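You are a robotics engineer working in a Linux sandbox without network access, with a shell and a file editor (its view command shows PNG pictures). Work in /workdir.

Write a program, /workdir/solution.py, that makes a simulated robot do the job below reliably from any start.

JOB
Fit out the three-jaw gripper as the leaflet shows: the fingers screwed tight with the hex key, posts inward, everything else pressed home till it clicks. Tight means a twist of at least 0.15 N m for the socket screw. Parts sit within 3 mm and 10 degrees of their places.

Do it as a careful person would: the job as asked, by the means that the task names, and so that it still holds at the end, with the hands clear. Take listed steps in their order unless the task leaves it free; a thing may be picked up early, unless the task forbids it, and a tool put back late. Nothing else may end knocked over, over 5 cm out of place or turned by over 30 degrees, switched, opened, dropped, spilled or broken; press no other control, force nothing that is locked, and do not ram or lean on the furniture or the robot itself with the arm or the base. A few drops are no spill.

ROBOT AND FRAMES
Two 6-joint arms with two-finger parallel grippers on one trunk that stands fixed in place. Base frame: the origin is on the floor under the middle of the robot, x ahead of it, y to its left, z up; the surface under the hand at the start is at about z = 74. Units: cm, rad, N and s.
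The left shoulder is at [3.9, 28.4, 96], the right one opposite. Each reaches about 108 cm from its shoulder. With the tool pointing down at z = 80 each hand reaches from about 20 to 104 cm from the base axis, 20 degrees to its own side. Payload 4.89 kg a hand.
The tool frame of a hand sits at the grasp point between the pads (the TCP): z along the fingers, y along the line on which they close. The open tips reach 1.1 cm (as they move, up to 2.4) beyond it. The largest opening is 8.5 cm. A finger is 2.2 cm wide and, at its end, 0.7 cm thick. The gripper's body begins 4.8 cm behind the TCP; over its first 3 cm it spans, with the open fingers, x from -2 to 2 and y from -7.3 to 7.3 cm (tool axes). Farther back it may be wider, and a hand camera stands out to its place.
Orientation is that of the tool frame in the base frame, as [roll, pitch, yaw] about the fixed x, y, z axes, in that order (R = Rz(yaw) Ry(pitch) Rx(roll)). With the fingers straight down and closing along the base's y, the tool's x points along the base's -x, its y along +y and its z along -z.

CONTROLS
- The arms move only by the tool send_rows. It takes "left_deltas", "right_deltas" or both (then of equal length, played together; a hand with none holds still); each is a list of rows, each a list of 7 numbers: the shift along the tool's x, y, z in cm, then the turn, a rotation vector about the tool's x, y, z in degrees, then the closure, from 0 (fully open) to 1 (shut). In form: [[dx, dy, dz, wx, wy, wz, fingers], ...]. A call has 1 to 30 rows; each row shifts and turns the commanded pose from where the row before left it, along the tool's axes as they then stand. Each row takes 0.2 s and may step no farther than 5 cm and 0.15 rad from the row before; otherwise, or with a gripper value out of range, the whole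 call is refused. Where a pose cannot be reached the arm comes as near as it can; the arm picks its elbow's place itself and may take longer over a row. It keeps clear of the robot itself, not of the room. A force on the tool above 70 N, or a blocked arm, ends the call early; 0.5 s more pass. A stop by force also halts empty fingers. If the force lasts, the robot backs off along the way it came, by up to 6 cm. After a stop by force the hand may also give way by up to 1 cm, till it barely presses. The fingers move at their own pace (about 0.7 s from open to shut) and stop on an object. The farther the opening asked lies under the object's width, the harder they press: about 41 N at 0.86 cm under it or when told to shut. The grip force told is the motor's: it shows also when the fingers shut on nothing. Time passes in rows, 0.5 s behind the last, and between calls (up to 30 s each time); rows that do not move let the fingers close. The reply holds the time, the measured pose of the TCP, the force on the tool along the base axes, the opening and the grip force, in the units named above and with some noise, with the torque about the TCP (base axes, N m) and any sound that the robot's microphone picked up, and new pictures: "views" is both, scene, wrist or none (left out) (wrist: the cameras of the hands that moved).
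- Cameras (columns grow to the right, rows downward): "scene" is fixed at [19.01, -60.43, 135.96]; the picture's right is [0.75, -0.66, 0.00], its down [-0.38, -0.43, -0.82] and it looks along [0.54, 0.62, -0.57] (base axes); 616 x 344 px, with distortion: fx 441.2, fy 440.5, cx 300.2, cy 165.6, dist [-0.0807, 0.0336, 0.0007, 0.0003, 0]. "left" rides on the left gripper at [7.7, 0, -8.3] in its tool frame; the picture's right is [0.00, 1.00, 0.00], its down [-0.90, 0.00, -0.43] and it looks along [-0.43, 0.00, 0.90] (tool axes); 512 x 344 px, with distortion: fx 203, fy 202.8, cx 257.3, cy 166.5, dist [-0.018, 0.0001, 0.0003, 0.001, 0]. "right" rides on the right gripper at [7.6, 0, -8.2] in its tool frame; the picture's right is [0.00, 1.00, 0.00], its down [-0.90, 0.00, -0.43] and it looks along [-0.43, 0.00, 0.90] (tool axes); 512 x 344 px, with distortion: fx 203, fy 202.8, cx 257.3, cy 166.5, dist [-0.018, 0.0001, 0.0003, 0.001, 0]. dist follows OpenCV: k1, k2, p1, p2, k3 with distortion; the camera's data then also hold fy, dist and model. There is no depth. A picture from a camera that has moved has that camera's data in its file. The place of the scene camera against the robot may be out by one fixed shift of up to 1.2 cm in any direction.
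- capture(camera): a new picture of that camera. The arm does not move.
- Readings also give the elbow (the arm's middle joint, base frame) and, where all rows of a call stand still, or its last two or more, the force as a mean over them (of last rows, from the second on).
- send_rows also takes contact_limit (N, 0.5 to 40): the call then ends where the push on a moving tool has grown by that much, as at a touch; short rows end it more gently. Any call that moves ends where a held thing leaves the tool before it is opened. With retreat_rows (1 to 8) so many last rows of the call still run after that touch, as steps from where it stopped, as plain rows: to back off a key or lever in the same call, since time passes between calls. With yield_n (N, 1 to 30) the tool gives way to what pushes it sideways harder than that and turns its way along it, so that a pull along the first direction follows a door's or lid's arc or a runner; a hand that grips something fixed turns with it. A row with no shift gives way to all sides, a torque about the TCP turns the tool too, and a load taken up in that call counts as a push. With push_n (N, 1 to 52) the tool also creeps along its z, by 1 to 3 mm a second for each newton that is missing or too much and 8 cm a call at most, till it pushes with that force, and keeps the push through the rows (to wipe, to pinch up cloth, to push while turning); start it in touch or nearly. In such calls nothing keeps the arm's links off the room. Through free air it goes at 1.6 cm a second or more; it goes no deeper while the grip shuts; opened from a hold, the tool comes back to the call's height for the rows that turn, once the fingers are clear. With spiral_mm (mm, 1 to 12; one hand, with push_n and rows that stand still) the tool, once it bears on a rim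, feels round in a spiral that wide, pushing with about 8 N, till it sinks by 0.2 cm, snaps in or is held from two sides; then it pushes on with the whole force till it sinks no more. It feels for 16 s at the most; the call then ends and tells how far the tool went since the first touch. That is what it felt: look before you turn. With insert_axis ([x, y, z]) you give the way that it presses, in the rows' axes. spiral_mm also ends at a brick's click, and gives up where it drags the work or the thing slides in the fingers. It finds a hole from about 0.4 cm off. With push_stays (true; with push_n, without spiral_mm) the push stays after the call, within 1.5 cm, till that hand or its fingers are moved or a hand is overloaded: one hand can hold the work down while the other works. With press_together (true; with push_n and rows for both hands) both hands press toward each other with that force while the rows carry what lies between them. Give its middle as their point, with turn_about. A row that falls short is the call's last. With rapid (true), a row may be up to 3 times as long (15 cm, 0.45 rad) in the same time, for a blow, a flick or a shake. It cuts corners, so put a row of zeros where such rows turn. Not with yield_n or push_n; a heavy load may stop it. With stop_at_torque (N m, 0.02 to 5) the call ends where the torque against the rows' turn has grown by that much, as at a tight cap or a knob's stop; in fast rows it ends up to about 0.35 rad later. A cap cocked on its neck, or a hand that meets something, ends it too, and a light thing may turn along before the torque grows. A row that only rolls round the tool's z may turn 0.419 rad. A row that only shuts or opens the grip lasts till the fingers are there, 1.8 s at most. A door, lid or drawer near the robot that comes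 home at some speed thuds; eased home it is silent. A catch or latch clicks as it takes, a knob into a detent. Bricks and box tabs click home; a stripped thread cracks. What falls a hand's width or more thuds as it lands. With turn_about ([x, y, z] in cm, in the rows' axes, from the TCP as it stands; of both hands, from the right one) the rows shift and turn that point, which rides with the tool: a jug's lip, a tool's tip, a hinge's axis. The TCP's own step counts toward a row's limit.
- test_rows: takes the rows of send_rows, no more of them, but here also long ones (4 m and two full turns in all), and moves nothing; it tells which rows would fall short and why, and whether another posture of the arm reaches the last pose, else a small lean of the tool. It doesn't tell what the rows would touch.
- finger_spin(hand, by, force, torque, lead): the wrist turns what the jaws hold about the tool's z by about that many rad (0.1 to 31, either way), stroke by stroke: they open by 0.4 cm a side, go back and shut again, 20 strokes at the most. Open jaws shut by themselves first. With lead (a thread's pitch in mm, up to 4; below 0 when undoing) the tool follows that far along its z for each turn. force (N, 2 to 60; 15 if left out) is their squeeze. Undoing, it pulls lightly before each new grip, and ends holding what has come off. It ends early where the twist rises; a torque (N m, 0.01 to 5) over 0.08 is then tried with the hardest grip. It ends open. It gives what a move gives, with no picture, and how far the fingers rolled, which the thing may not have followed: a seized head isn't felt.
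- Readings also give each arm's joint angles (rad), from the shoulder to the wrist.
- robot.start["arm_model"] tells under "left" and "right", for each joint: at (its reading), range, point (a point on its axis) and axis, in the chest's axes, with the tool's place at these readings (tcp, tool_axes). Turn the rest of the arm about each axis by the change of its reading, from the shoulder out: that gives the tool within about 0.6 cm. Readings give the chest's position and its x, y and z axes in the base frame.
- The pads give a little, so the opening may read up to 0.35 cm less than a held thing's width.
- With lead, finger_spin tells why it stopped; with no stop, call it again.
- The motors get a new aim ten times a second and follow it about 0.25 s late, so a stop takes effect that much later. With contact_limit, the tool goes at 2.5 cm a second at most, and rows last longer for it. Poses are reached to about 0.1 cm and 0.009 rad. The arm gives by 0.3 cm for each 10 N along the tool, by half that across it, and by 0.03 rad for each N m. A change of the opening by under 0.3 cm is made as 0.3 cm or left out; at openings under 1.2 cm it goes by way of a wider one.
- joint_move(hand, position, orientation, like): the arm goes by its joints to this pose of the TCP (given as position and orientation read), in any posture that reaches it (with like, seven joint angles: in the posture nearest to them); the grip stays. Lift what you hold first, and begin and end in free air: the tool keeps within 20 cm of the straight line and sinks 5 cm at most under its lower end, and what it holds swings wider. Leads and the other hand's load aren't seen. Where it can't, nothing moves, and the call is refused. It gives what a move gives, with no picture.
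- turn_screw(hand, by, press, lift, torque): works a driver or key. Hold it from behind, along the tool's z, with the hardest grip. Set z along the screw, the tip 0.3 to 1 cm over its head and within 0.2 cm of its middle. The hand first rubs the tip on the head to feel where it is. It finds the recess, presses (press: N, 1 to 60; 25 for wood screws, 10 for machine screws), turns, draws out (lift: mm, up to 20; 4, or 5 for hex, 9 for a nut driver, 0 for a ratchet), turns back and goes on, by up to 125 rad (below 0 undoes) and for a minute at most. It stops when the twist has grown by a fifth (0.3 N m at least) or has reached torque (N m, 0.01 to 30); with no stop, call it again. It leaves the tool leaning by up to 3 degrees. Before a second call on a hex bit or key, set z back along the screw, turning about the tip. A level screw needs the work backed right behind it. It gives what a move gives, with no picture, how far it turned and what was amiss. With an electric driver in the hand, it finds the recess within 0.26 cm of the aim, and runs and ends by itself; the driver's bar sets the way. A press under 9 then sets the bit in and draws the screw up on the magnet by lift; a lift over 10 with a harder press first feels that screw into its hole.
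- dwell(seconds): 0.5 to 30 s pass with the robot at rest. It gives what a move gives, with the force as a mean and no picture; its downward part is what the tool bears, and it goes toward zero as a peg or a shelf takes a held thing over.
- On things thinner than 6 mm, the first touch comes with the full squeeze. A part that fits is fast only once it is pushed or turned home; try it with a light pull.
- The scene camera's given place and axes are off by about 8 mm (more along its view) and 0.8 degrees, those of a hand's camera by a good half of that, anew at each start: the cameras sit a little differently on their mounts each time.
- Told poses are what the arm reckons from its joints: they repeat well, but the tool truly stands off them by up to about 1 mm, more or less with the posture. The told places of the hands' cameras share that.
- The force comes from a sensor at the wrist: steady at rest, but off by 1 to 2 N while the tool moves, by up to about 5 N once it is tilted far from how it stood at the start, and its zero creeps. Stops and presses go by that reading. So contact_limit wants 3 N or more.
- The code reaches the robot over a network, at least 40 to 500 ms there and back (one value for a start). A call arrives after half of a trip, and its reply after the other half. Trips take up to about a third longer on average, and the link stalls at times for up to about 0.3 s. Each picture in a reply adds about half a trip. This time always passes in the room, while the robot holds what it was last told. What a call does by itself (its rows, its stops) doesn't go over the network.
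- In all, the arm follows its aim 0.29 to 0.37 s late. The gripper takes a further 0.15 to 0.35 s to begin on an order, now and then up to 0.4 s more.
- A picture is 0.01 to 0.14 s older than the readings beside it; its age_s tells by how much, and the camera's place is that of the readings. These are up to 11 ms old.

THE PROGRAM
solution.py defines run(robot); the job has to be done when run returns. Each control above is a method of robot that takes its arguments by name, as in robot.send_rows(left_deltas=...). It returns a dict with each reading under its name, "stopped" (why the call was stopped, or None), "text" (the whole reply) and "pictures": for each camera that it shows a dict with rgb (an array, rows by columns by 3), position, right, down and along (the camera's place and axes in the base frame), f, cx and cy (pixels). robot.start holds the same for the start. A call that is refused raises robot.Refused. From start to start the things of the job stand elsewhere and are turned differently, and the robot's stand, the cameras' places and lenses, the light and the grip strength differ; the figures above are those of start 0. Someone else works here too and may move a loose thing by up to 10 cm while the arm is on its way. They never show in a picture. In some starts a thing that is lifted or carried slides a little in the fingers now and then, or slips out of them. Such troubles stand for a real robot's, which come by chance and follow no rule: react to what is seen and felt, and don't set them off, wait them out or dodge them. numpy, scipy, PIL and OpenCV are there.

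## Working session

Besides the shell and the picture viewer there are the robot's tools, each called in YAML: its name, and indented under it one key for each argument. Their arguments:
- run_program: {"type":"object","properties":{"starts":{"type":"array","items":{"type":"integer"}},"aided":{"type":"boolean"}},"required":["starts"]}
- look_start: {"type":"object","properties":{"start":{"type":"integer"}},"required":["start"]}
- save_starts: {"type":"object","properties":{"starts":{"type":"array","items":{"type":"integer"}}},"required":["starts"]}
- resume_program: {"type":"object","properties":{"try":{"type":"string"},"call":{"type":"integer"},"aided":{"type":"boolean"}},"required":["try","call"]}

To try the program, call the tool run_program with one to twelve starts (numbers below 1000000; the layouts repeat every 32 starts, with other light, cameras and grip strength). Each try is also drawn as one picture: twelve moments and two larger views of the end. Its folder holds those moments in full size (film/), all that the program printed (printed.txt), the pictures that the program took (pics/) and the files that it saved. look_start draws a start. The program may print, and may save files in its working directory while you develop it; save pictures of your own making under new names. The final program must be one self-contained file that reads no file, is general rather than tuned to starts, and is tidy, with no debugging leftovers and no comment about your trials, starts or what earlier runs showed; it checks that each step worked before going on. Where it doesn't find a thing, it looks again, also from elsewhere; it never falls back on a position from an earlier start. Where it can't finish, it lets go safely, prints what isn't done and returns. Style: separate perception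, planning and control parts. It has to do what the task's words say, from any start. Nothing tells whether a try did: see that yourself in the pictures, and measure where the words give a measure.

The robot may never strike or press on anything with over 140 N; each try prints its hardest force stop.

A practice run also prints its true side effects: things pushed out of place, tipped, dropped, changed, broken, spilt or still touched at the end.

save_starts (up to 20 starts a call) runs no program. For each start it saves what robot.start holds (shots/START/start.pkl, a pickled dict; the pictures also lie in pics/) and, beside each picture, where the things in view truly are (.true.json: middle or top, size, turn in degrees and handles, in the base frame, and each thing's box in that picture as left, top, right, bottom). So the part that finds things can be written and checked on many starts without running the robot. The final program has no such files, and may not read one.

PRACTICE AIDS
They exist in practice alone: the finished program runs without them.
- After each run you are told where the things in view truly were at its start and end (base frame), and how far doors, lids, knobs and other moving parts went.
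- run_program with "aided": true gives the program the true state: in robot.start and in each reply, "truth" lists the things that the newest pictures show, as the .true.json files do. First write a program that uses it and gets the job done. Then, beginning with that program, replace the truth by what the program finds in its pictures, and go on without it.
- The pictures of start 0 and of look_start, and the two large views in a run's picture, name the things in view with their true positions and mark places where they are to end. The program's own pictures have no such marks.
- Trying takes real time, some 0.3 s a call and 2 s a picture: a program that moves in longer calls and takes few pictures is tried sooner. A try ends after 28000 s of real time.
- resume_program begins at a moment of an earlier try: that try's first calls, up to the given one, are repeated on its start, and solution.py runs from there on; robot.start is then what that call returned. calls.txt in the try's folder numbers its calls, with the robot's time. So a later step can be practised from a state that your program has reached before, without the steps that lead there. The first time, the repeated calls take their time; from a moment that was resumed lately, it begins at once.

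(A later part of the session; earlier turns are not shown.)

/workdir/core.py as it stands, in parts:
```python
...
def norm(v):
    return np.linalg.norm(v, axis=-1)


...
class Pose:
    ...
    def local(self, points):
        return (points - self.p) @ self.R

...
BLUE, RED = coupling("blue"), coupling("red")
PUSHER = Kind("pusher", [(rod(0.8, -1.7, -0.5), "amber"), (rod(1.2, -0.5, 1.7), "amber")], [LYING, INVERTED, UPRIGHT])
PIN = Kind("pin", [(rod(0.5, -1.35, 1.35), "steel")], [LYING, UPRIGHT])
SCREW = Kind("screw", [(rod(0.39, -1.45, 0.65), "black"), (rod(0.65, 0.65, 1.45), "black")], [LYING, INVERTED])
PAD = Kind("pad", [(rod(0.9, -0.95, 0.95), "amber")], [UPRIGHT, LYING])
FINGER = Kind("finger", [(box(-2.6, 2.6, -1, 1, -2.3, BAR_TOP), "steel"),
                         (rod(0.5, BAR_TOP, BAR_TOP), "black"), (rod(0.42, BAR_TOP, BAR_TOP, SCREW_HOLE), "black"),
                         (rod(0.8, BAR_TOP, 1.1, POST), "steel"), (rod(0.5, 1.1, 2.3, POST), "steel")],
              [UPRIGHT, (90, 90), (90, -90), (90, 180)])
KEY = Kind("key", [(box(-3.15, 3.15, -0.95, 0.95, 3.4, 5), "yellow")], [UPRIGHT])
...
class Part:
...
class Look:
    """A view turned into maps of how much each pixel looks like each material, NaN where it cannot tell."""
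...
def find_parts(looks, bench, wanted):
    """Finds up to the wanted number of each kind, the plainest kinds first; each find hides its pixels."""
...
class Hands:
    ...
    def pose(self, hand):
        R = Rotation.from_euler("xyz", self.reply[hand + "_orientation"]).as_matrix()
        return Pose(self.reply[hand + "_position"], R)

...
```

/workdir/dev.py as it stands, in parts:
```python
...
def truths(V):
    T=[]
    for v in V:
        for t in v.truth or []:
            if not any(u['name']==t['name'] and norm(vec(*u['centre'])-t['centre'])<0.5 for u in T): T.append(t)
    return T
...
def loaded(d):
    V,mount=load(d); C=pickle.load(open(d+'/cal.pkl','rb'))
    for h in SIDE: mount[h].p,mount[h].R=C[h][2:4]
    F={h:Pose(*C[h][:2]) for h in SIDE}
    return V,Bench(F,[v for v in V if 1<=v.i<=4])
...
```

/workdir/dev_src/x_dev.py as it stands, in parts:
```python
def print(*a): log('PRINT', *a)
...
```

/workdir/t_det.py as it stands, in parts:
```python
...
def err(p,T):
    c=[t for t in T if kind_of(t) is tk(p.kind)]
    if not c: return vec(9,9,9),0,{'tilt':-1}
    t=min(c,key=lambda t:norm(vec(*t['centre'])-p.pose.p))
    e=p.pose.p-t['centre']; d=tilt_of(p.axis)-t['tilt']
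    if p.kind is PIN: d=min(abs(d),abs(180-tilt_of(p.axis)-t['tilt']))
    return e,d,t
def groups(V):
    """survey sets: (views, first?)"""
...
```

```bash
cd /workdir; cat dev_src/x_rec.py dev_src/x_dev.py dev_src/x_all.py; cat build.py; cat lint.py
```

```text
import pickle, time, traceback
LOG = open('log.txt', 'w')
def log(*a): LOG.write(' '.join(map(str, a)) + '\n'); LOG.flush()
class Recorder:
    def __init__(s, robot):
        s.r = robot; s.start = robot.start; s.Refused = robot.Refused; s.n = 0; s.tag = ''; s.file = open('data.pkl', 'wb'); s.npic = 0
        s.keep(robot.start); s.truth = robot.start.get('truth')
    def keep(s, r):
        if r.get('pictures'):
            pickle.dump((s.tag, s.n, r), s.file); s.file.flush(); s.npic += 1
            s.truth = r.get('truth')
    def __getattr__(s, name):
        def call(**kw):
            r = getattr(s.r, name)(**kw); s.n += 1
            hs = [h for h in SIDE if h + '_deltas' in kw or kw.get('hand') == h]
            opt = {k: v for k, v in kw.items() if not k.endswith('_deltas') and v != 'none'}
            t = f"#{s.n} {name if name != 'send_rows' else ''} t={r.get('clock')} {opt}"
            for h in hs:
                if h + '_position' in r:
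                    R = Rotation.from_euler('xyz', r[h + '_orientation']).as_matrix(); le, ya = lean_and_yaw(h, Pose(r[h + '_position'], R))
                    t += f" | {h[0]}[{len(kw.get(h + '_deltas', []))}] {r[h + '_position']} lean{np.round(le[:2], 1).tolist()} yaw{ya:.1f} F{r[h + '_wrist_force']} Tz{r[h + '_torque'][2]} g{r[h + '_finger_gap']}/{r[h + '_gripper_force']}"
            extra = [l[:230] for l in r.get('text', '').split('\n') if not l.startswith(('stops so far', 'clock', 'left', 'right', 'chest', 'picture')) and l.strip()]
            if r.get('pictures'): t += f' PIC{s.npic}'
            log(t, ('\n      >> ' + ' / '.join(extra)) if extra else '')
            s.keep(r)
            return r
        return call
NAME = {'key': KEY, 'blue': BLUE, 'red': RED, 'pusher': PUSHER, 'pad': PAD, 'finger': FINGER, 'pin': PIN, 'screw': SCREW}
def kind_of(t):
    w = t['name'].split(); return NAME.get(w[-1]) or (NAME.get(w[0]) if w[-1] == 'coupling' else None)
def print(*a): log('PRINT', *a)
class Dev(Job):
    def true(s, kind, p):
        c = [t for t in s.robot.truth or [] if kind_of(t) is (KEY if kind is LOOSE_KEY else kind)]
        return min(c, key=lambda t: norm(vec(*t['centre']) - p)) if c else None
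    def tell(s, tag, kind, p):
        t = s.true(kind, p)
        log('TRUE', tag, kind.name, np.round(s.bench.frame.local(p), 1), *(('err', np.round(p - t['centre'], 2), 'yaw', t['yaw'], 'tilt', t['tilt']) if t else ('unseen',)))
    def sight(s, part, hand, pose):
        s.robot.tag = 'sight ' + part.kind.name
        same = super().sight(part, hand, pose); s.tell(f'sight same={same} q={part.quality:.2f} {part.posture} head={heading(part.axis):.0f}', part.kind, part.pose.p); return same
    def peek(s, hand, tag):
        s.robot.tag = tag; s.hands.reply = dict(s.hands.reply); s.robot.capture(camera=hand)
    def hand_over(s, giver):
        h = super().hand_over(giver); kind, held = s.held[h]; s.peek(h, 'in hand ' + kind.name); P = s.hands.pose(h); t = s.true(kind, P.p)
        log('HELD', kind.name, t and (np.round(P.local(vec(*t['centre'])) - held.p, 2), t['tilt'])); return h
    def press_home(s, hand, kind, place, R):
        proud = super().press_home(hand, kind, place, R); s.peek(hand, 'mounted ' + kind.name); s.tell(f'pressed proud={proud:.2f}', kind, (s.bench.frame @ place).p); return proud
    def mount(s, kind, place):
        log('=====', kind.name); super().mount(kind, place)
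    def take_stock(s, views):
        ok = super().take_stock(views); log('STOCK', ok, ' '.join(f"{p.kind.name[:3]}{p.quality * 100:.0f}{'' if p.usable else p.posture}" for p in s.bench.parts)); return ok
    def search(s):
        s.robot.tag = 'search'; super().search()
    def get_bearings(s):
        s.robot.tag = 'bearings'; super().get_bearings()
        log('FRAME', {h: f.p.round(2) for h, f in s.bench.fixtures.items()})
        pickle.dump({h: (f.p, f.R, s.hands.mount[h].p, s.hands.mount[h].R, 1) for h, f in s.bench.fixtures.items()}, open('cal.pkl', 'wb'))
    def gauge_key(s, hand):
        s.robot.tag = 'gauge'; super().gauge_key(hand); log('TIP', (s.held[hand][1] @ KEY_TIP).round(2).tolist())
    def drive(s, hand, place):
        r = super().drive(hand, place); log('DRIVE', r[0], round(r[1], 2)); return r
    def tighten(s, place):
        log('===== tighten'); super().tighten(place); s.peek(first(s.held), 'tight'); s.tell('tight', SCREW, (s.bench.frame @ place).p)
    def stand_key(s, hand):
        log('===== key back'); s.robot.tag = 'holder'; super().stand_key(hand)
    def lay_down(s, hand):
        kind, held = s.held[hand]; log('LAY', kind.name, 'off', round(float(lean_to_lay(kind, held.R)[1]))); super().lay_down(hand)
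    def close_on(s, grip):
        log('GRIP', grip.hand, grip.part.kind.name, grip.part.posture, 'ready', grip.ready, 'held', grip.held.p.round(2), 'w', round(grip.width, 2), round(grip.opening, 2)); super().close_on(grip)
    def recover(s):
        log('===== recover'); super().recover()
def run(robot):
    robot = Recorder(robot); job = Dev(robot); t0 = time.time()
    try: left = job.work(); log('LEFT', left); __builtins__['print']('left', len(left)) if isinstance(__builtins__, dict) else None
    except Exception: log(traceback.format_exc())
    finally: log('real', time.time() - t0, 'cpu', time.process_time())
import sys,glob
# build.py [extra files] -> solution.py ; always also writes core.py (without extras)
core=''.join(open(f).read() for f in sorted(glob.glob('/workdir/src/[a-z]_*.py')))
open('/workdir/core.py','w').write(core)
if len(sys.argv)>1:
    open('/workdir/solution.py','w').write(core+''.join('\n\n'+open(f).read() for f in sys.argv[1:] if f!='final'))
import ast,builtins,sys,symtable
src=open('solution.py').read(); top=symtable.symtable(src,'s','exec')
G={s.get_name() for s in top.get_symbols() if s.is_assigned() or s.is_imported() or s.is_namespace()}|set(dir(builtins))
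used=set()
def walk(t):
    for s in t.get_symbols():
        if s.is_global() and s.is_referenced():
            used.add(s.get_name())
            if s.get_name() not in G: print('undefined',s.get_name(),'in',t.get_name())
    for c in t.get_children(): walk(c)
walk(top)
if len(sys.argv)>1:
    print('unused globals',[n for n in G-set(dir(builtins))-used])
    T=ast.parse(src); attrs={n.attr for n in ast.walk(T) if isinstance(n,ast.Attribute)}
    print('unused methods',[f.name for c in ast.walk(T) if isinstance(c,ast.ClassDef) for f in c.body if isinstance(f,ast.FunctionDef) and f.name not in attrs and not f.name.startswith('__')])
    print('long',[i+1 for i,l in enumerate(src.split('\n')) if len(l)>120])
```

```bash
cd /workdir; python3 build.py dev_src/x_rec.py dev_src/x_dev.py dev_src/x_all.py && python3 lint.py; cat t_det.py; cat first.txt | head -60
```

```text
undefined __builtins__ in run
from dev import *
from multiprocessing import Pool
WANT={KEY:1,BLUE:1,RED:1,PUSHER:1,PAD:3,FINGER:3,PIN:3,SCREW:3}
def tk(k): return KEY if k is LOOSE_KEY else k
def err(p,T):
    c=[t for t in T if kind_of(t) is tk(p.kind)]
    if not c: return vec(9,9,9),0,{'tilt':-1}
    t=min(c,key=lambda t:norm(vec(*t['centre'])-p.pose.p))
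    e=p.pose.p-t['centre']; d=tilt_of(p.axis)-t['tilt']
    if p.kind is PIN: d=min(abs(d),abs(180-tilt_of(p.axis)-t['tilt']))
    return e,d,t
def groups(V):
    """survey sets: (views, first?)"""
    out=[]; b=[v for v in V if v.tag=='bearings']
    if b: out.append((b,True))
    cur=[]
    for v in V:
        if v.tag=='search': cur.append(v)
        elif cur: out.append((cur,False)); cur=[]
    if cur: out.append((cur,False))
    return out
def one(a):
    d,mode=a; out=[]
    V,B=loaded(d)
    for views,first in groups(V):
        if first!=(mode[0]=='f'): continue
        B.disturbed=mode!='first'; T=truths(views); B.mounted=[]
        for k,pls in PLACES.items():
            for pl in pls:
                if any(kind_of(t) is k and norm(B.frame@pl.p-t['centre'])<1 for t in T): B.mounted.append(Part(k,B.frame@pl))
        want={k:n-sum(p.kind is k for p in B.mounted) for k,n in WANT.items()}; want[LOOSE_KEY]=int(B.disturbed)
        t1=time.time(); P=find_parts([Look(v,B) for v in views],B,want)
        out.append(f"{d[5:]} #{views[0].n} {time.time()-t1:.0f}s {len(P)}/{sum(want.values())-B.disturbed} "+' '.join(f'{p.kind.name[:3]}{p.quality*100:.0f}{"" if p.usable else "*"}' for p in P))
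        for p in P:
            e,dt,t=err(p,T)
            if p.kind is FINGER and p.usable and abs(wrap(heading(p.pose.R[:,0])-t.get('yaw',0)))>12: out.append(f'      YAW {heading(p.pose.R[:,0]):.0f} true {t.get("yaw")}')
            if norm(e)>0.3 or abs(dt)>12: out.append(f"      {p.kind.name} {p.posture} {B.frame.local(p.pose.p).round(1)} q{p.quality:.2f} {e.round(2)} tilt {tilt_of(p.axis):.0f} true {t['tilt']}")
        for t in T:
            k=kind_of(t); c=vec(*t['centre'])
            if k and c[2]>73 and not any(tk(p.kind) is k and norm(p.pose.p-c)<1.2 for p in P+B.mounted): out.append(f"      MISSED {t['name']} {B.frame.local(c).round(1)} tilt {t['tilt']}")
        if mode=='later' and len(out)>0 and sum(not o.startswith(' ') for o in out)>=2: break
    return '\n'.join(out)
if __name__=='__main__':
    ds=[d for a in sys.argv[2:] for d in sorted(glob.glob('runs/'+a))]
    cv2.setNumThreads(1)
    with Pool(os.cpu_count()) as p:
        for o in p.imap(one,[(d,sys.argv[1]) for d in ds]):
            if o: print(o)
026_start16 #1 10s 16/16 key52 blu41 red52 pad59 pad58 pus56 pad55 fin45 fin43 fin42 pin45 pin43 pin42 scr47 scr38 scr35
026_start21 #1 9s 16/16 key54 blu30 red43 pad59 pad57 pad53 pus53 fin52 fin49 fin49 pin49 pin49 pin38 scr44 scr42 scr39
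026_start27 #1 13s 16/16 key53 blu36 red42 pad63 pad63 pad63 pus52 fin59 fin51 fin49 pin46 pin36 pin14 scr40 scr34 scr30
026_start29 #1 11s 16/16 key53 blu41 red46 pad63 pad59 pad59 pus53 fin59 fin58 fin55 pin48 pin48 pin42 scr43 scr39 scr21
      screw (90, 0) [2.6 7.1 1.4] q0.21 [ 0.28 -0.4   0.07] tilt 83 true 81
026_start33 #1 11s 16/16 key57 blu40 red44 pad63 pad60 pad58 pus57 fin56 fin56 fin45 pin46 pin39 pin38 scr50 scr45 scr37
026_start34 #1 12s 16/16 key57 blu31 red43 pad63 pad62 pad60 pus59 fin58 fin56 fin55 pin42 pin38 pin34 scr43 scr42 scr39
026_start35 #1 11s 16/16 key58 blu33 red51 pad63 pad62 pad55 pus55 fin61 fin61 fin58 pin46 pin41 pin41 scr44 scr44 scr44
026_start36 #1 12s 16/16 key52 blu34 red39 pus60 pad58 pad57 pad54 fin56 fin53 fin46 pin37 pin32 pin30 scr39 scr38 scr37
      pin (90, 0) [7.2 6.5 1.5] q0.30 [0.08 0.08 0.17] tilt 119 true 90
026_start37 #1 11s 16/16 key56 blu39 red42 pad61 pad60 pad60 pus60 fin56 fin56 fin55 pin41 pin36 pin35 scr47 scr38 scr37
026_start52 #1 15s 16/16 key50 blu39 red49 pad62 pad61 pad60 pus50 fin58 fin56 fin50 pin39 pin30 pin10 scr49 scr48 scr45
026_start8 #1 11s 16/16 key49 blu27 red44 pad60 pad60 pad55 pus41 fin52 fin48 fin39 pin39 pin36 pin27 scr42 scr40 scr34
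026_start9 #1 10s 16/16 key55 blu34 red43 pad62 pad60 pus58 pad57 fin57 fin53 fin49 pin41 pin35 pin33 scr42 scr42 scr35
023_start0 #1 9s 16/16 key57 blu36 red46 pad62 pad62 pus60 pad57 fin52 fin51 fin49 pin38 pin38 pin32 scr42 scr42 scr33
023_start12 #1 10s 16/16 key54 blu43 red51 pus62 pad60 pad56 pad54 fin61 fin59 fin55 pin51 pin49 pin41 scr48 scr43 scr23
023_start16 #1 10s 16/16 key51 blu40 red52 pad59 pad58 pus57 pad54 fin45 fin43 fin42 pin42 pin42 pin42 scr46 scr39 scr37
023_start18 #1 9s 16/16 key54 blu31 red49 pad62 pus62 pad57 pad55 fin60 fin56 fin54 pin40 pin37 pin32 scr45 scr39 scr38
023_start19 #1 9s 16/16 key23 blu29 red42 pad63 pad63 pad61 pus57 fin58 fin53 fin52 pin37 pin35 pin33 scr43 scr39 scr36
      key (0, 0) [-11.  -24.5   5.5] q0.23 [-1.49 -0.89  0.  ] tilt 0 true 0
      MISSED tee-handle hex key [ -9.5 -23.6   5.5] tilt 0
023_start2 #1 10s 16/16 key53 blu32 red39 pad61 pad60 pad60 pus56 fin61 fin52 fin52 pin41 pin40 pin31 scr46 scr42 scr42
      blue coupling (90, 0) [ 1.7 32.3  1.1] q0.32 [-0.18 -0.27  0.3 ] tilt 86 true 90
023_start20 #1 11s 16/16 key56 blu43 red48 pad63 pus62 pad62 pad59 fin59 fin58 fin56 pin40 pin36 pin14 scr45 scr43 scr40
023_start4 #1 10s 16/16 key49 blu32 red39 pus61 pad56 pad55 pad54 fin49 fin48 fin33 pin38 pin38 pin35 scr37 scr36 scr35
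      pin (90, 0) [7.2 6.3 1.5] q0.38 [ 0.15 -0.01  0.17] tilt 117 true 90
023_start6 #1 10s 16/16 key50 blu35 red53 pad61 pad55 pad53 pus52 fin57 fin55 fin47 pin48 pin40 pin40 scr40 scr30 scr25
023_start7 #1 10s 16/16 key51 blu30 red40 pad62 pus58 pad58 pad58 fin58 fin57 fin51 pin40 pin30 pin19 scr47 scr43 scr37
023_start8 #1 10s 16/16 key49 blu27 red44 pad60 pad60 pad57 pus41 fin53 fin48 fin39 pin39 pin36 pin25 scr43 scr40 scr35
      pin (90, 0) [ 4.3 -9.1  0.8] q0.25 [ 0.06 -0.07 -0.1 ] tilt 90 true 109
023_start9 #1 9s 16/16 key57 blu35 red43 pad63 pad60 pus57 pad56 fin57 fin53 fin52 pin42 pin34 pin34 scr42 scr40 scr29
025_start0 #1 9s 16/16 key57 blu36 red47 pad62 pad62 pus60 pad57 fin51 fin51 fin49 pin41 pin37 pin31 scr42 scr42 scr33
025_start11 #1 10s 16/16 key52 blu30 red41 pad63 pad63 pad61 pus60 fin56 fin52 fin51 pin44 pin38 pin33 scr47 scr46 scr46
025_start16 #1 10s 16/16 key51 blu40 red52 pad59 pad59 pus56 pad55 fin45 fin43 fin42 pin45 pin43 pin43 scr47 scr39 scr36
025_start21 #1 9s 16/16 key55 blu31 red43 pad59 pad59 pad54 pus53 fin53 fin50 fin50 pin50 pin50 pin38 scr44 scr42 scr39
025_start27 #1 10s 16/16 key56 blu37 red44 pad64 pad63 pad63 pus53 fin60 fin57 fin52 pin47 pin38 pin17 scr38 scr35 scr29
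025_start28 #1 10s 16/16 key58 blu35 red42 pus62 pad61 pad61 pad60 fin57 fin54 fin53 pin41 pin40 pin40 scr44 scr41 scr35
025_start29 #1 11s 16/16 key52 blu41 red47 pad62 pad60 pad59 pus53 fin59 fin57 fin55 pin49 pin47 pin41 scr42 scr39 scr22
      screw (90, 0) [2.6 7.1 1.4] q0.22 [ 0.27 -0.38  0.07] tilt 83 true 81
025_start30 #1 9s 16/16 key51 blu31 red51 pad60 pus57 pad52 pad51 fin55 fin54 fin45 pin53 pin53 pin46 scr43 scr40 scr34
025_start6 #1 10s 16/16 key51 blu35 red53 pad61 pad56 pad55 pus52 fin56 fin56 fin47 pin47 pin42 pin39 scr39 scr30 scr25
      screw (90, 0) [-1.1  7.9  1.3] q0.25 [-1.06 -0.05  0.05] tilt 69 true 81
025_start7 #1 11s 16/16 key52 blu33 red40 pad62 pus61 pad60 pad60 fin57 fin55 fin51 pin42 pin26 pin20 scr50 scr47 scr40
025_start8 #1 9s 16/16 key49 blu27 red44 pad60 pad59 pad57 pus42 fin53 fin47 fin38 pin39 pin35 pin25 scr42 scr40 scr36
      pin (90, 0) [ 4.2 -9.1  0.9] q0.25 [ 0.05 -0.06 -0.  ] tilt 90 true 109
025_start9 #1 10s 16/16 key55 blu33 red42 pad63 pad59 pus59 pad56 fin57 fin51 fin49 pin44 pin33 pin31 scr42 scr41 scr34
```

```bash
cd /workdir; cat > t_fp.py <<'EOF'
from dev import *
from multiprocessing import Pool
import core
from t_det import groups, err, tk
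WANT={KEY:1,BLUE:1,RED:1,PUSHER:1,PAD:3,FINGER:3,PIN:5,SCREW:5}
core.Part.plain=property(lambda s: s.quality>(0.0 if s.kind in (PIN,SCREW) else 0.22))
def one(d):
    V,B=loaded(d); out=[]
    for views,first in groups(V)[:1]:
        T=truths(views); B.mounted=[]; B.disturbed=False
        P=find_parts([Look(v,B) for v in views],B,dict(WANT))
        s=d[5:]
        for p in P:
            if p.kind in (PIN,SCREW):
                e,dt,t=err(p,T)
                if norm(e)>1 or p.quality<0.25: s+=f"  {'FALSE' if norm(e)>1 else 'true'} {p.kind.name} q{p.quality:.2f} {B.frame.local(p.pose.p).round(1)}"
        out.append(s)
    return '\n'.join(out)
if __name__=='__main__':
    ds=[d for a in sys.argv[1:] for d in sorted(glob.glob('runs/'+a))]
    cv2.setNumThreads(1)
    with Pool(2) as p:
        for o in p.imap(one,ds): print(o,flush=True)
EOF
export OMP_NUM_THREADS=1 OPENBLAS_NUM_THREADS=1; head -20 dev.py; nohup python3 t_fp.py '026_*' '025_*' > fp.txt 2>&1 &
sleep 45; cat fp.txt
```

```text
from core import *
import pickle,glob,os,time,sys
def records(d):
    f=open(d+'/data.pkl','rb'); o=[]
    while True:
        try: o.append(pickle.load(f))
        except EOFError: return o
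def load(d,mount=None):
    mount=mount or {h:Pose(CAMERA_MOUNT.p,CAMERA_MOUNT.R) for h in SIDE}; V=[]
    for i,(tag,n,r) in enumerate(records(d)):
        for h in SIDE:
            if h in r['pictures'] and h+'_position' in r:
                P=Pose(r[h+'_position'],Rotation.from_euler('xyz',r[h+'_orientation']).as_matrix())
                v=View(r['pictures'][h],h,P,mount[h],float(np.clip(r[h+'_finger_gap'],0,8.5))); v.tag=tag; v.i=i; v.n=n; v.truth=r.get('truth'); v.told=r['pictures'][h]['position']
                o=OTHER[h]; v.other=Pose(r[o+'_position'],Rotation.from_euler('xyz',r[o+'_orientation']).as_matrix()); v.ogap=r[o+'_finger_gap']; V.append(v)
    return V,mount
def calibrated(d,again=False):
    V,mount=load(d); c=d+'/cal.pkl'
    if again or not os.path.exists(c):
        fx,sc=find_fixture([v for v in V if v.i==0]); F={}; OK={}
026_start16  FALSE screw q0.05 [ 7.  -1.8  1.4]  FALSE screw q0.05 [-8.4 16.7  0.6]
026_start21  FALSE screw q0.09 [-10.3 -13.5   0.6]  FALSE screw q0.03 [-4.5  9.4  0.9]
026_start27  true pin q0.14 [ 5.  -8.6  1. ]
026_start29  FALSE pin q0.02 [-9.7  6.4  0.9]  true screw q0.21 [2.6 7.1 1.4]  true screw q0.10 [2.7 7.3 1.4]  FALSE screw q0.04 [  3.8 -10.6   0.6]
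026_start33
026_start34
```

run_program:
  starts: [21,35,36,38,39,42,43,44,45,46,47,49]
  aided: true

```text
start 21: the program ran to its end; ended at 2158 s after 794 calls; force stops 0; side effects: none; picture: runs/027_start21/film.png
truly, at the start (base frame, cm): gripper finger middle [32.1, -18.0, 76.3], turned -75.0 degrees; gripper finger middle [51.9, -13.8, 76.3], turned 85.0 degrees; gripper finger middle [35.9, -3.9, 76.3], turned -82.0 degrees; brass pusher middle [41.8, -12.7, 75.2], turned -16.0 degrees; blue air coupling middle [31.1, -1.2, 74.8], turned 48.0 degrees; red air coupling middle [55.2, 36.2, 74.8], turned -86.0 degrees; dowel pin middle [48.0, 11.7, 74.5], turned 89.0 degrees; dowel pin middle [47.9, -8.6, 74.5], turned -113.0 degrees; dowel pin middle [59.7, 13.8, 74.5], turned -55.0 degrees; socket screw middle [36.2, 11.7, 74.5], turned -158.0 degrees; socket screw middle [50.7, 40.8, 74.5], turned -39.0 degrees; socket screw middle [53.8, -6.2, 75.0], turned -126.0 degrees; orange finger pad middle [60.9, -22.1, 74.9], turned 10.0 degrees; orange finger pad middle [59.7, -10.9, 74.9], turned 127.0 degrees; orange finger pad middle [35.7, -12.4, 74.9], turned 109.0 degrees; tee-handle hex key middle [50.4, -34.8, 79.5], turned 18.0 degrees
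truly, at the end (base frame, cm): gripper finger middle [57.0, 2.0, 83.7], turned 0.0 degrees; gripper finger middle [50.2, 5.9, 83.7], turned 119.0 degrees; gripper finger middle [50.2, -1.9, 83.7], turned -120.0 degrees; brass pusher middle [52.5, 2.0, 81.9], turned -120.0 degrees; blue air coupling middle [44.6, 4.4, 78.6], turned -112.0 degrees; red air coupling middle [44.6, -0.4, 78.6], turned 121.0 degrees; socket screw middle [49.5, -3.3, 81.9], turned 51.0 degrees; socket screw middle [58.6, 2.0, 81.9], turned 93.0 degrees; socket screw middle [49.4, 7.3, 81.9], turned -41.0 degrees; orange finger pad middle [51.0, 4.5, 85.6], turned 37.0 degrees; orange finger pad middle [55.4, 2.0, 85.6], turned 141.0 degrees; orange finger pad middle [51.1, -0.5, 85.6], turned 114.0 degrees; tee-handle hex key middle [50.5, -34.7, 79.5], turned 17.0 degrees; key holder middle [50.4, -34.8, 76.2], turned -72.0 degrees; coupling holder middle [43.0, 25.8, 74.6], turned -90.0 degrees; screw holder middle [54.0, 23.5, 74.8], turned -90.0 degrees
left 0

start 35: the program ran to its end; ended at 1550 s after 643 calls; force stops 0; side effects: none; picture: runs/027_start35/film.png
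truly, at the start (base frame, cm): gripper finger middle [65.9, -11.6, 76.3], turned -114.0 degrees; gripper finger middle [41.8, 2.2, 76.3], turned 41.0 degrees; gripper finger middle [51.8, -10.2, 76.3], turned -29.0 degrees; brass pusher middle [51.2, -19.1, 75.2], turned 131.0 degrees; blue air coupling middle [68.0, 35.5, 74.8], turned 173.0 degrees; red air coupling middle [56.4, 34.5, 74.8], turned 26.0 degrees; dowel pin middle [34.9, 6.8, 74.5], turned -88.0 degrees; dowel pin middle [67.1, 27.5, 74.5], turned -50.0 degrees; dowel pin middle [63.0, 37.2, 74.5], turned -160.0 degrees; socket screw middle [36.8, 20.5, 74.5], turned 94.0 degrees; socket screw middle [43.2, 15.5, 74.5], turned 137.0 degrees; socket screw middle [40.2, 24.9, 74.5], turned -5.0 degrees; orange finger pad middle [68.3, 8.7, 74.9], turned -150.0 degrees; orange finger pad middle [37.7, 11.6, 74.9], turned 9.0 degrees; orange finger pad middle [40.3, -15.2, 74.9], turned 26.0 degrees; tee-handle hex key middle [54.2, -37.5, 79.5], turned 34.0 degrees
truly, at the end (base frame, cm): gripper finger middle [62.0, 2.0, 83.7], turned -1.0 degrees; gripper finger middle [55.3, 5.9, 83.7], turned 120.0 degrees; gripper finger middle [55.2, -2.0, 83.7], turned -120.0 degrees; brass pusher middle [57.5, 2.0, 81.9], turned -117.0 degrees; blue air coupling middle [49.6, 4.4, 78.6], turned 74.0 degrees; red air coupling middle [49.6, -0.4, 78.6], turned 126.0 degrees; dowel pin middle [55.2, -1.9, 81.4], turned -65.0 degrees; dowel pin middle [55.3, 5.9, 81.3], turned -85.0 degrees; socket screw middle [54.5, 7.3, 81.9], turned -163.0 degrees; socket screw middle [63.6, 2.0, 81.9], turned 98.0 degrees; socket screw middle [54.5, -3.3, 81.9], turned 136.0 degrees; orange finger pad middle [60.4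, 2.0, 85.6], turned 179.0 degrees; orange finger pad middle [56.1, 4.5, 85.6], turned 17.0 degrees; orange finger pad middle [56.0, -0.6, 85.6], turned 41.0 degrees; tee-handle hex key middle [54.2, -37.4, 79.5], turned 34.0 degrees; key holder middle [54.2, -37.5, 76.2], turned -56.0 degrees
left 0

start 36: the program ran to its end; ended at 1854 s after 737 calls; force stops 0; side effects: none; picture: runs/027_start36/film.png
truly, at the start (base frame, cm): gripper finger middle [57.8, -36.9, 76.3], turned -81.0 degrees; gripper finger middle [34.9, -18.4, 76.3], turned 176.0 degrees; gripper finger middle [34.7, -6.3, 76.3], turned -109.0 degrees; brass pusher middle [46.3, -15.3, 75.2], turned 106.0 degrees; blue air coupling middle [45.6, 34.2, 74.8], turned 76.0 degrees; red air coupling middle [38.1, 3.2, 74.8], turned -50.0 degrees; dowel pin middle [31.8, 29.3, 74.5], turned -73.0 degrees; dowel pin middle [46.5, 9.9, 74.5], turned 133.0 degrees; dowel pin middle [59.6, 3.4, 75.3], turned -90.0 degrees; socket screw middle [58.1, 33.0, 74.5], turned 89.0 degrees; socket screw middle [48.2, 28.6, 74.5], turned -9.0 degrees; socket screw middle [64.4, 24.0, 74.5], turned -107.0 degrees; orange finger pad middle [66.4, -31.1, 74.9], turned 175.0 degrees; orange finger pad middle [39.3, -4.0, 74.9], turned -123.0 degrees; orange finger pad middle [48.6, -32.4, 74.9], turned 152.0 degrees; tee-handle hex key middle [38.5, -28.9, 79.5], turned -28.0 degrees
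truly, at the end (base frame, cm): gripper finger middle [50.2, 0.9, 83.7], turned 120.0 degrees; gripper finger middle [50.2, -6.9, 83.7], turned -118.0 degrees; gripper finger middle [57.0, -2.9, 83.7], turned 2.0 degrees; brass pusher middle [52.5, -3.0, 81.9], turned -119.0 degrees; blue air coupling middle [44.6, -0.6, 78.6], turned 76.0 degrees; red air coupling middle [44.6, -5.4, 78.6], turned 127.0 degrees; socket screw middle [49.5, 2.3, 81.9], turned -163.0 degrees; socket screw middle [49.5, -8.3, 81.9], turned 139.0 degrees; socket screw middle [58.6, -3.0, 81.9], turned 86.0 degrees; orange finger pad middle [51.0, -0.5, 85.6], turned 180.0 degrees; orange finger pad middle [51.0, -5.5, 85.6], turned -109.0 degrees; orange finger pad middle [55.4, -3.0, 85.6], turned 148.0 degrees; tee-handle hex key middle [38.5, -28.8, 79.5], turned -26.0 degrees; coupling holder middle [43.0, 20.8, 74.6], turned -90.0 degrees; screw holder middle [54.0, 18.5, 74.8], turned -90.0 degrees; key holder middle [38.5, -28.9, 76.2], turned -118.0 degrees
left 0

start 38: the program ran to its end; ended at 1595 s after 644 calls; force stops 0; side effects: none; picture: runs/027_start38/film.png
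truly, at the start (base frame, cm): gripper finger middle [41.5, -11.4, 76.3], turned -158.0 degrees; gripper finger middle [34.5, -0.5, 76.3], turned 87.0 degrees; gripper finger middle [58.6, -25.0, 76.3], turned 103.0 degrees; brass pusher middle [67.8, 36.0, 75.2], turned 33.0 degrees; blue air coupling middle [48.8, -13.3, 74.8], turned 171.0 degrees; red air coupling middle [64.5, 6.3, 74.8], turned 109.0 degrees; dowel pin middle [49.3, 37.5, 74.5], turned 165.0 degrees; dowel pin middle [38.7, 10.0, 74.5], turned -134.0 degrees; dowel pin middle [56.4, -12.5, 74.5], turned 168.0 degrees; socket screw middle [34.6, 18.1, 74.5], turned -166.0 degrees; socket screw middle [52.4, 9.9, 75.3], turned 177.0 degrees; socket screw middle [44.1, -4.5, 75.3], turned 141.0 degrees; orange finger pad middle [43.0, -25.2, 74.9], turned 179.0 degrees; orange finger pad middle [47.1, -24.7, 74.9], turned 65.0 degrees; orange finger pad middle [62.5, -13.1, 74.9], turned -35.0 degrees; screw holder middle [54.0, 23.5, 74.8], turned -90.0 degrees
truly, at the end (base frame, cm): gripper finger middle [50.3, 5.9, 83.7], turned 120.0 degrees; gripper finger middle [50.2, -1.9, 83.7], turned -119.0 degrees; gripper finger middle [57.0, 2.0, 83.7], turned 0.0 degrees; brass pusher middle [52.5, 2.0, 81.9], turned 121.0 degrees; blue air coupling middle [44.6, 4.4, 78.6], turned -107.0 degrees; red air coupling middle [44.6, -0.4, 78.6], turned 139.0 degrees; socket screw middle [49.5, -3.3, 81.9], turned 100.0 degrees; orange finger pad middle [51.0, -0.5, 85.6], turned -51.0 degrees; orange finger pad middle [55.4, 2.0, 85.6], turned 101.0 degrees; orange finger pad middle [51.0, 4.6, 85.6], turned -9.0 degrees; tee-handle hex key middle [36.2, -29.1, 79.5], turned 32.0 degrees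; coupling holder middle [43.0, 25.8, 74.6], turned -90.0 degrees; screw holder middle [54.0, 23.5, 74.8], turned -90.0 degrees; key holder middle [36.3, -29.1, 76.2], turned -58.0 degrees; stores carton middle [83.9, 32.8, 77.9], turned -87.0 degrees; stores carton middle [83.5, -46.3, 77.8], turned -91.0 degrees
left 0

start 39: the program ran to its end; ended at 1424 s after 564 calls; force stops 0; side effects: none; picture: runs/027_start39/film.png
truly, at the start (base frame, cm): gripper finger middle [27.3, 1.3, 76.3], turned -83.0 degrees; gripper finger middle [45.3, -15.1, 76.3], turned -65.0 degrees; gripper finger middle [50.6, -23.1, 76.3], turned -170.0 degrees; brass pusher middle [28.6, 25.3, 75.2], turned -44.0 degrees; blue air coupling middle [55.5, 35.9, 74.8], turned 146.0 degrees; red air coupling middle [33.1, 32.3, 74.8], turned -66.0 degrees; dowel pin middle [45.2, 10.5, 75.1], turned 109.0 degrees; dowel pin middle [49.2, -10.1, 74.5], turned -7.0 degrees; dowel pin middle [48.3, 34.1, 74.5], turned 45.0 degrees; socket screw middle [30.8, -4.2, 74.5], turned -150.0 degrees; socket screw middle [62.0, 29.1, 74.5], turned -36.0 degrees; socket screw middle [59.7, -14.0, 74.5], turned -14.0 degrees; orange finger pad middle [41.6, -25.5, 74.9], turned -129.0 degrees; orange finger pad middle [33.2, -9.1, 74.9], turned 38.0 degrees; orange finger pad middle [28.3, -12.3, 74.9], turned -132.0 degrees; screw holder middle [49.0, 23.5, 74.8], turned -90.0 degrees
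truly, at the end (base frame, cm): gripper finger middle [52.1, 2.0, 83.7], turned 0.0 degrees; gripper finger middle [45.3, 5.9, 83.7], turned 120.0 degrees; gripper finger middle [45.3, -1.9, 83.7], turned -120.0 degrees; brass pusher middle [47.5, 2.0, 81.9], turned 107.0 degrees; blue air coupling middle [39.6, 4.4, 78.6], turned 95.0 degrees; red air coupling middle [39.6, -0.4, 78.6], turned 105.0 degrees; socket screw middle [44.5, -3.3, 81.9], turned 118.0 degrees; orange finger pad middle [46.1, 4.5, 85.6], turned -141.0 degrees; orange finger pad middle [50.5, 2.0, 85.6], turned 47.0 degrees; orange finger pad middle [46.1, -0.5, 85.6], turned -135.0 degrees; screw holder middle [49.0, 23.5, 74.8], turned -90.0 degrees; coupling holder middle [38.0, 25.8, 74.6], turned -90.0 degrees; tee-handle hex key middle [31.5, -24.5, 79.5], turned -12.0 degrees; key holder middle [31.5, -24.6, 76.2], turned -101.0 degrees; stores carton middle [78.9, 32.8, 77.9], turned -87.0 degrees; stores carton middle [78.5, -46.3, 77.8], turned -91.0 degrees
left 0

start 42: the program ran to its end; ended at 1893 s after 721 calls; force stops 0; side effects: none; picture: runs/027_start42/film.png
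truly, at the start (base frame, cm): gripper finger middle [55.4, -21.2, 76.3], turned 151.0 degrees; gripper finger middle [67.0, -28.4, 76.3], turned 73.0 degrees; gripper finger middle [35.5, -18.8, 76.3], turned 123.0 degrees; brass pusher middle [32.0, 34.8, 75.2], turned -125.0 degrees; blue air coupling middle [37.6, 7.5, 74.8], turned 177.0 degrees; red air coupling middle [46.4, 39.3, 74.8], turned 99.0 degrees; dowel pin middle [37.1, 34.9, 74.5], turned -82.0 degrees; dowel pin middle [68.3, 31.8, 74.5], turned 68.0 degrees; dowel pin middle [34.6, 1.1, 74.5], turned -26.0 degrees; socket screw middle [56.0, 10.7, 74.9], turned 38.0 degrees; socket screw middle [31.0, 11.4, 74.5], turned -151.0 degrees; socket screw middle [51.6, 14.1, 74.5], turned -72.0 degrees; orange finger pad middle [41.9, -12.7, 74.9], turned 7.0 degrees; orange finger pad middle [34.6, -11.9, 74.9], turned -53.0 degrees; orange finger pad middle [67.2, -36.8, 74.9], turned 176.0 degrees; tee-handle hex key middle [49.4, -30.5, 79.5], turned -4.0 degrees
truly, at the end (base frame, cm): gripper finger middle [50.3, 5.9, 83.7], turned 120.0 degrees; gripper finger middle [57.0, 2.0, 83.7], turned 0.0 degrees; gripper finger middle [50.2, -2.0, 83.7], turned -120.0 degrees; brass pusher middle [52.5, 2.0, 81.9], turned 107.0 degrees; blue air coupling middle [44.6, 4.4, 78.6], turned 74.0 degrees; red air coupling middle [44.6, -0.4, 78.6], turned 120.0 degrees; dowel pin middle [50.2, -1.9, 81.4], turned -130.0 degrees; socket screw middle [49.5, 7.3, 81.9], turned -128.0 degrees; socket screw middle [58.6, 2.0, 81.9], turned 100.0 degrees; socket screw middle [49.5, -3.3, 81.9], turned 111.0 degrees; orange finger pad middle [55.4, 2.0, 85.6], turned 2.0 degrees; orange finger pad middle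 [51.1, 4.5, 85.6], turned -45.0 degrees; orange finger pad middle [51.0, -0.6, 85.6], turned -147.0 degrees; tee-handle hex key middle [49.4, -30.6, 79.5], turned -4.0 degrees; coupling holder middle [43.0, 25.7, 74.6], turned -90.0 degrees; screw holder middle [54.0, 23.5, 74.8], turned -90.0 degrees
left 0

start 43: the program ran to its end; ended at 1474 s after 594 calls; force stops 1, the hardest at 70 N; side effects: none; picture: runs/027_start43/film.png
truly, at the start (base frame, cm): gripper finger middle [49.3, -15.8, 76.3], turned -126.0 degrees; gripper finger middle [41.4, -26.2, 76.3], turned -121.0 degrees; gripper finger middle [34.0, -26.6, 76.3], turned -154.0 degrees; brass pusher middle [47.9, 33.8, 75.2], turned -79.0 degrees; blue air coupling middle [33.5, -6.1, 74.8], turned 21.0 degrees; red air coupling middle [29.0, 9.2, 74.8], turned -110.0 degrees; dowel pin middle [36.6, 35.5, 74.5], turned -42.0 degrees; dowel pin middle [56.1, 13.6, 74.5], turned -23.0 degrees; dowel pin middle [37.3, -18.6, 74.5], turned 130.0 degrees; socket screw middle [60.8, -4.9, 74.5], turned 32.0 degrees; socket screw middle [38.3, 29.6, 74.5], turned 56.0 degrees; socket screw middle [25.7, -2.1, 74.5], turned -156.0 degrees; orange finger pad middle [55.5, -21.4, 74.9], turned 26.0 degrees; orange finger pad middle [59.9, 5.3, 74.9], turned 24.0 degrees; orange finger pad middle [26.4, -11.7, 74.9], turned -95.0 degrees; screw holder middle [49.0, 18.5, 74.8], turned -90.0 degrees
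truly, at the end (base frame, cm): gripper finger middle [45.2, -7.0, 83.7], turned -120.0 degrees; gripper finger middle [45.3, 0.9, 83.7], turned 120.0 degrees; gripper finger middle [52.0, -3.0, 83.7], turned -1.0 degrees; brass pusher middle [47.5, -3.0, 81.9], turned 120.0 degrees; blue air coupling middle [39.6, -0.6, 78.6], turned -134.0 degrees; red air coupling middle [39.6, -5.4, 78.6], turned 120.0 degrees; dowel pin middle [45.3, 0.9, 81.3], turned -22.0 degrees; dowel pin middle [45.2, -6.9, 81.4], turned -134.0 degrees; socket screw middle [44.5, -8.3, 81.9], turned 137.0 degrees; socket screw middle [44.5, 2.3, 81.9], turned -163.0 degrees; socket screw middle [53.6, -3.0, 81.9], turned -102.0 degrees; orange finger pad middle [50.4, -3.0, 85.6], turned 41.0 degrees; orange finger pad middle [46.1, -0.5, 85.6], turned 26.0 degrees; orange finger pad middle [46.0, -5.6, 85.6], turned -101.0 degrees; tee-handle hex key middle [44.0, -38.4, 79.5], turned -32.0 degrees; key holder middle [43.9, -38.2, 76.2], turned -122.0 degrees
left 0

start 44: the program ran to its end; ended at 1613 s after 517 calls; force stops 0; side effects: none; picture: runs/027_start44/film.png
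truly, at the start (base frame, cm): gripper finger middle [49.7, -18.4, 76.3], turned 162.0 degrees; gripper finger middle [43.4, -1.4, 76.3], turned -55.0 degrees; gripper finger middle [45.9, -26.3, 76.3], turned 133.0 degrees; brass pusher middle [47.6, -7.5, 75.2], turned 165.0 degrees; blue air coupling middle [52.0, 9.3, 74.8], turned -14.0 degrees; red air coupling middle [61.0, 7.2, 74.8], turned -157.0 degrees; dowel pin middle [71.6, 20.3, 74.5], turned -177.0 degrees; dowel pin middle [67.4, -16.7, 74.5], turned -170.0 degrees; dowel pin middle [73.0, 3.0, 74.5], turned 80.0 degrees; socket screw middle [60.7, 35.8, 74.5], turned 108.0 degrees; socket screw middle [72.8, -8.2, 74.5], turned 124.0 degrees; socket screw middle [69.2, -6.0, 75.3], turned 100.0 degrees; orange finger pad middle [52.9, -30.0, 74.9], turned 80.0 degrees; orange finger pad middle [67.6, 8.6, 74.9], turned 3.0 degrees; orange finger pad middle [52.7, -36.2, 74.9], turned 0.0 degrees; tee-handle hex key middle [65.2, -38.9, 79.5], turned -32.0 degrees
truly, at the end (base frame, cm): gripper finger middle [60.3, -6.9, 83.7], turned -120.0 degrees; gripper finger middle [67.0, -3.0, 83.7], turned -1.0 degrees; gripper finger middle [60.3, 1.0, 83.7], turned 120.0 degrees; brass pusher middle [62.5, -3.0, 81.9], turned 90.0 degrees; blue air coupling middle [54.6, -0.6, 78.6], turned 93.0 degrees; red air coupling middle [54.6, -5.4, 78.6], turned 118.0 degrees; dowel pin middle [67.0, -3.0, 81.3], turned 106.0 degrees; dowel pin middle [60.3, -6.9, 81.3], turned 5.0 degrees; dowel pin middle [60.3, 0.9, 81.3], turned 118.0 degrees; socket screw middle [68.6, -3.0, 82.7], turned 117.0 degrees; socket screw middle [59.4, 2.3, 82.7], turned -150.0 degrees; socket screw middle [65.9, -7.4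, 75.3], turned 2.0 degrees; orange finger pad middle [52.9, -30.0, 74.9], turned 80.0 degrees; orange finger pad middle [67.6, 8.6, 74.9], turned 3.0 degrees; orange finger pad middle [52.7, -36.2, 74.9], turned 0.0 degrees; tee-handle hex key middle [65.2, -38.9, 79.5], turned -32.0 degrees
left 12

start 45: the program ran to its end; ended at 1450 s after 612 calls; force stops 0; side effects: none; picture: runs/027_start45/film.png
truly, at the start (base frame, cm): gripper finger middle [48.4, -19.5, 76.3], turned -69.0 degrees; gripper finger middle [29.5, -20.2, 76.3], turned -180.0 degrees; gripper finger middle [40.8, -16.6, 76.3], turned -121.0 degrees; brass pusher middle [51.3, 32.2, 75.2], turned 54.0 degrees; blue air coupling middle [39.2, 37.5, 74.8], turned 31.0 degrees; red air coupling middle [45.9, 7.5, 74.8], turned 2.0 degrees; dowel pin middle [27.9, -6.7, 74.5], turned 143.0 degrees; dowel pin middle [61.8, 28.7, 74.5], turned -172.0 degrees; dowel pin middle [56.5, 22.4, 74.5], turned -135.0 degrees; socket screw middle [29.1, -1.7, 74.5], turned 106.0 degrees; socket screw middle [33.8, 3.7, 74.5], turned 81.0 degrees; socket screw middle [54.9, -16.2, 74.5], turned 111.0 degrees; orange finger pad middle [33.7, -2.7, 74.9], turned 173.0 degrees; orange finger pad middle [50.1, -40.5, 74.9], turned -6.0 degrees; orange finger pad middle [31.7, -14.7, 74.9], turned 155.0 degrees; tee-handle hex key middle [37.0, -33.9, 79.5], turned -11.0 degrees
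truly, at the end (base frame, cm): gripper finger middle [52.0, -3.0, 83.7], turned -2.0 degrees; gripper finger middle [45.2, -7.0, 83.7], turned -120.0 degrees; gripper finger middle [45.3, 0.9, 83.7], turned 119.0 degrees; brass pusher middle [47.5, -3.0, 81.9], turned 123.0 degrees; blue air coupling middle [39.6, -0.6, 78.6], turned 90.0 degrees; red air coupling middle [39.6, -5.4, 78.6], turned 132.0 degrees; dowel pin middle [45.3, 0.9, 81.3], turned -117.0 degrees; dowel pin middle [45.2, -6.9, 81.4], turned -59.0 degrees; dowel pin middle [52.0, -3.0, 81.3], turned -42.0 degrees; socket screw middle [44.5, 2.3, 81.9], turned -134.0 degrees; socket screw middle [53.6, -3.0, 81.9], turned 44.0 degrees; socket screw middle [44.5, -8.3, 81.9], turned 166.0 degrees; orange finger pad middle [46.1, -0.5, 85.6], turned -159.0 degrees; orange finger pad middle [46.0, -5.6, 85.6], turned 9.0 degrees; orange finger pad middle [50.4, -3.0, 85.6], turned 149.0 degrees; tee-handle hex key middle [36.9, -33.9, 79.5], turned -11.0 degrees
left 0

start 46: the program ran to its end; ended at 1577 s after 617 calls; force stops 0; side effects: none; picture: runs/027_start46/film.png
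truly, at the start (base frame, cm): gripper finger middle [54.2, -30.5, 76.3], turned 79.0 degrees; gripper finger middle [48.2, -28.1, 76.3], turned -101.0 degrees; gripper finger middle [52.3, -17.9, 76.3], turned -162.0 degrees; brass pusher middle [59.9, -16.6, 75.2], turned 35.0 degrees; blue air coupling middle [66.5, 3.3, 74.8], turned 54.0 degrees; red air coupling middle [48.4, 9.3, 74.8], turned -34.0 degrees; dowel pin middle [67.1, 14.7, 74.5], turned -104.0 degrees; dowel pin middle [41.2, 3.9, 74.5], turned -21.0 degrees; dowel pin middle [64.4, 8.2, 74.5], turned -152.0 degrees; socket screw middle [46.6, 28.6, 74.5], turned -179.0 degrees; socket screw middle [68.9, -1.3, 74.5], turned 109.0 degrees; socket screw middle [40.1, -20.0, 74.5], turned -140.0 degrees; orange finger pad middle [68.3, -13.9, 74.9], turned 95.0 degrees; orange finger pad middle [52.7, -22.7, 74.9], turned 63.0 degrees; orange finger pad middle [76.4, -28.0, 74.9], turned -153.0 degrees; tee-handle hex key middle [52.1, -42.8, 79.5], turned 17.0 degrees
truly, at the end (base frame, cm): gripper finger middle [55.2, -6.9, 83.7], turned -119.0 degrees; gripper finger middle [62.0, -3.0, 83.7], turned 0.0 degrees; gripper finger middle [55.2, 0.9, 83.7], turned 120.0 degrees; brass pusher middle [57.5, -3.0, 81.9], turned -120.0 degrees; blue air coupling middle [49.6, -0.6, 78.6], turned 76.0 degrees; red air coupling middle [49.6, -5.4, 78.6], turned 120.0 degrees; dowel pin middle [55.2, 0.9, 81.4], turned 29.0 degrees; dowel pin middle [55.2, -6.9, 81.3], turned 127.0 degrees; dowel pin middle [62.0, -3.0, 81.3], turned -14.0 degrees; socket screw middle [63.6, -3.0, 81.9], turned 78.0 degrees; socket screw middle [54.5, -8.3, 81.9], turned 97.0 degrees; socket screw middle [54.4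, 2.3, 81.9], turned -134.0 degrees; orange finger pad middle [60.4, -3.0, 85.6], turned 113.0 degrees; orange finger pad middle [56.0, -0.5, 85.6], turned 86.0 degrees; orange finger pad middle [56.0, -5.5, 85.6], turned 175.0 degrees; tee-handle hex key middle [52.3, -42.7, 79.5], turned 17.0 degrees
left 0

start 47: the program ran to its end; ended at 1740 s after 706 calls; force stops 0; side effects: none; picture: runs/027_start47/film.png
truly, at the start (base frame, cm): gripper finger middle [49.5, -14.1, 76.3], turned -26.0 degrees; gripper finger middle [42.5, -16.5, 76.3], turned 54.0 degrees; gripper finger middle [49.6, -27.6, 76.3], turned 3.0 degrees; brass pusher middle [32.8, 4.7, 75.2], turned -97.0 degrees; blue air coupling middle [46.3, 37.0, 74.8], turned 49.0 degrees; red air coupling middle [36.7, 33.5, 74.8], turned 156.0 degrees; dowel pin middle [31.1, 31.7, 74.5], turned -70.0 degrees; dowel pin middle [63.3, -2.5, 74.5], turned -79.0 degrees; dowel pin middle [58.6, 38.4, 74.5], turned 0.0 degrees; socket screw middle [43.1, 15.0, 74.5], turned 145.0 degrees; socket screw middle [54.9, 9.4, 75.3], turned -34.0 degrees; socket screw middle [63.0, 12.5, 74.5], turned 90.0 degrees; orange finger pad middle [59.7, -10.1, 74.9], turned 115.0 degrees; orange finger pad middle [46.8, 14.7, 74.9], turned -7.0 degrees; orange finger pad middle [49.3, -20.5, 74.9], turned -131.0 degrees; tee-handle hex key middle [58.9, -30.0, 79.5], turned -25.0 degrees
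truly, at the end (base frame, cm): gripper finger middle [57.0, 1.9, 83.7], turned 0.0 degrees; gripper finger middle [50.3, 5.9, 83.7], turned 120.0 degrees; gripper finger middle [50.3, -1.9, 83.7], turned -120.0 degrees; brass pusher middle [52.5, 2.0, 81.9], turned -107.0 degrees; blue air coupling middle [44.6, 4.4, 78.6], turned 80.0 degrees; red air coupling middle [44.6, -0.4, 78.6], turned 139.0 degrees; dowel pin middle [50.3, -1.9, 81.4], turned 73.0 degrees; dowel pin middle [50.2, 5.9, 81.3], turned 42.0 degrees; socket screw middle [49.5, 7.3, 81.9], turned -165.0 degrees; socket screw middle [58.6, 2.0, 81.9], turned 103.0 degrees; socket screw middle [49.5, -3.3, 81.9], turned 118.0 degrees; orange finger pad middle [51.1, 4.5, 85.6], turned 137.0 degrees; orange finger pad middle [55.4, 1.9, 85.6], turned 2.0 degrees; orange finger pad middle [51.1, -0.5, 85.6], turned -105.0 degrees; tee-handle hex key middle [59.1, -30.0, 79.5], turned -24.0 degrees; screw holder middle [54.0, 23.5, 74.8], turned -90.0 degrees
left 0

start 49: the program ran to its end; ended at 115 s after 36 calls; force stops 0; side effects: none; picture: runs/027_start49/film.png
truly, at the start (base frame, cm): gripper finger middle [70.8, -12.6, 76.3], turned -56.0 degrees; gripper finger middle [48.6, -14.7, 76.3], turned -77.0 degrees; gripper finger middle [49.2, -0.6, 76.3], turned -138.0 degrees; brass pusher middle [76.5, 4.4, 75.2], turned -156.0 degrees; blue air coupling middle [82.2, 29.1, 74.8], turned -47.0 degrees; red air coupling middle [63.6, 12.2, 74.8], turned 10.0 degrees; dowel pin middle [57.8, 14.8, 74.5], turned 6.0 degrees; dowel pin middle [51.5, 19.1, 74.5], turned 153.0 degrees; dowel pin middle [76.2, -13.6, 74.5], turned 33.0 degrees; socket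 screw middle [76.4, 34.1, 74.5], turned 20.0 degrees; socket screw middle [78.5, -1.5, 74.5], turned -55.0 degrees; socket screw middle [61.5, -10.9, 74.5], turned -26.0 degrees; orange finger pad middle [68.5, -28.5, 74.9], turned 71.0 degrees; orange finger pad middle [52.2, 6.6, 74.9], turned -105.0 degrees; orange finger pad middle [70.7, -22.6, 74.9], turned 50.0 degrees; tee-handle hex key middle [67.0, -34.9, 79.5], turned 18.0 degrees
truly, at the end (base frame, cm): gripper finger middle [70.8, -12.6, 76.3], turned -56.0 degrees; gripper finger middle [48.6, -14.7, 76.3], turned -77.0 degrees; gripper finger middle [49.2, -0.6, 76.3], turned -138.0 degrees; brass pusher middle [76.5, 4.4, 75.2], turned -156.0 degrees; dowel pin middle [57.8, 14.8, 74.5], turned 6.0 degrees; dowel pin middle [51.5, 19.1, 74.5], turned 153.0 degrees; dowel pin middle [76.2, -13.6, 74.5], turned 33.0 degrees; socket screw middle [78.5, -1.5, 74.5], turned -55.0 degrees; socket screw middle [61.5, -10.9, 74.5], turned -26.0 degrees; orange finger pad middle [68.5, -28.5, 74.9], turned 71.0 degrees; orange finger pad middle [52.2, 6.6, 74.9], turned -105.0 degrees; orange finger pad middle [70.7, -22.6, 74.9], turned 50.0 degrees; tee-handle hex key middle [67.0, -34.9, 79.5], turned 18.0 degrees; coupling holder middle [58.0, 25.8, 74.6], turned -90.0 degrees; key holder middle [67.0, -34.9, 76.2], turned -72.0 degrees; screw holder middle [69.0, 23.5, 74.8], turned -90.0 degrees
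left 23
```

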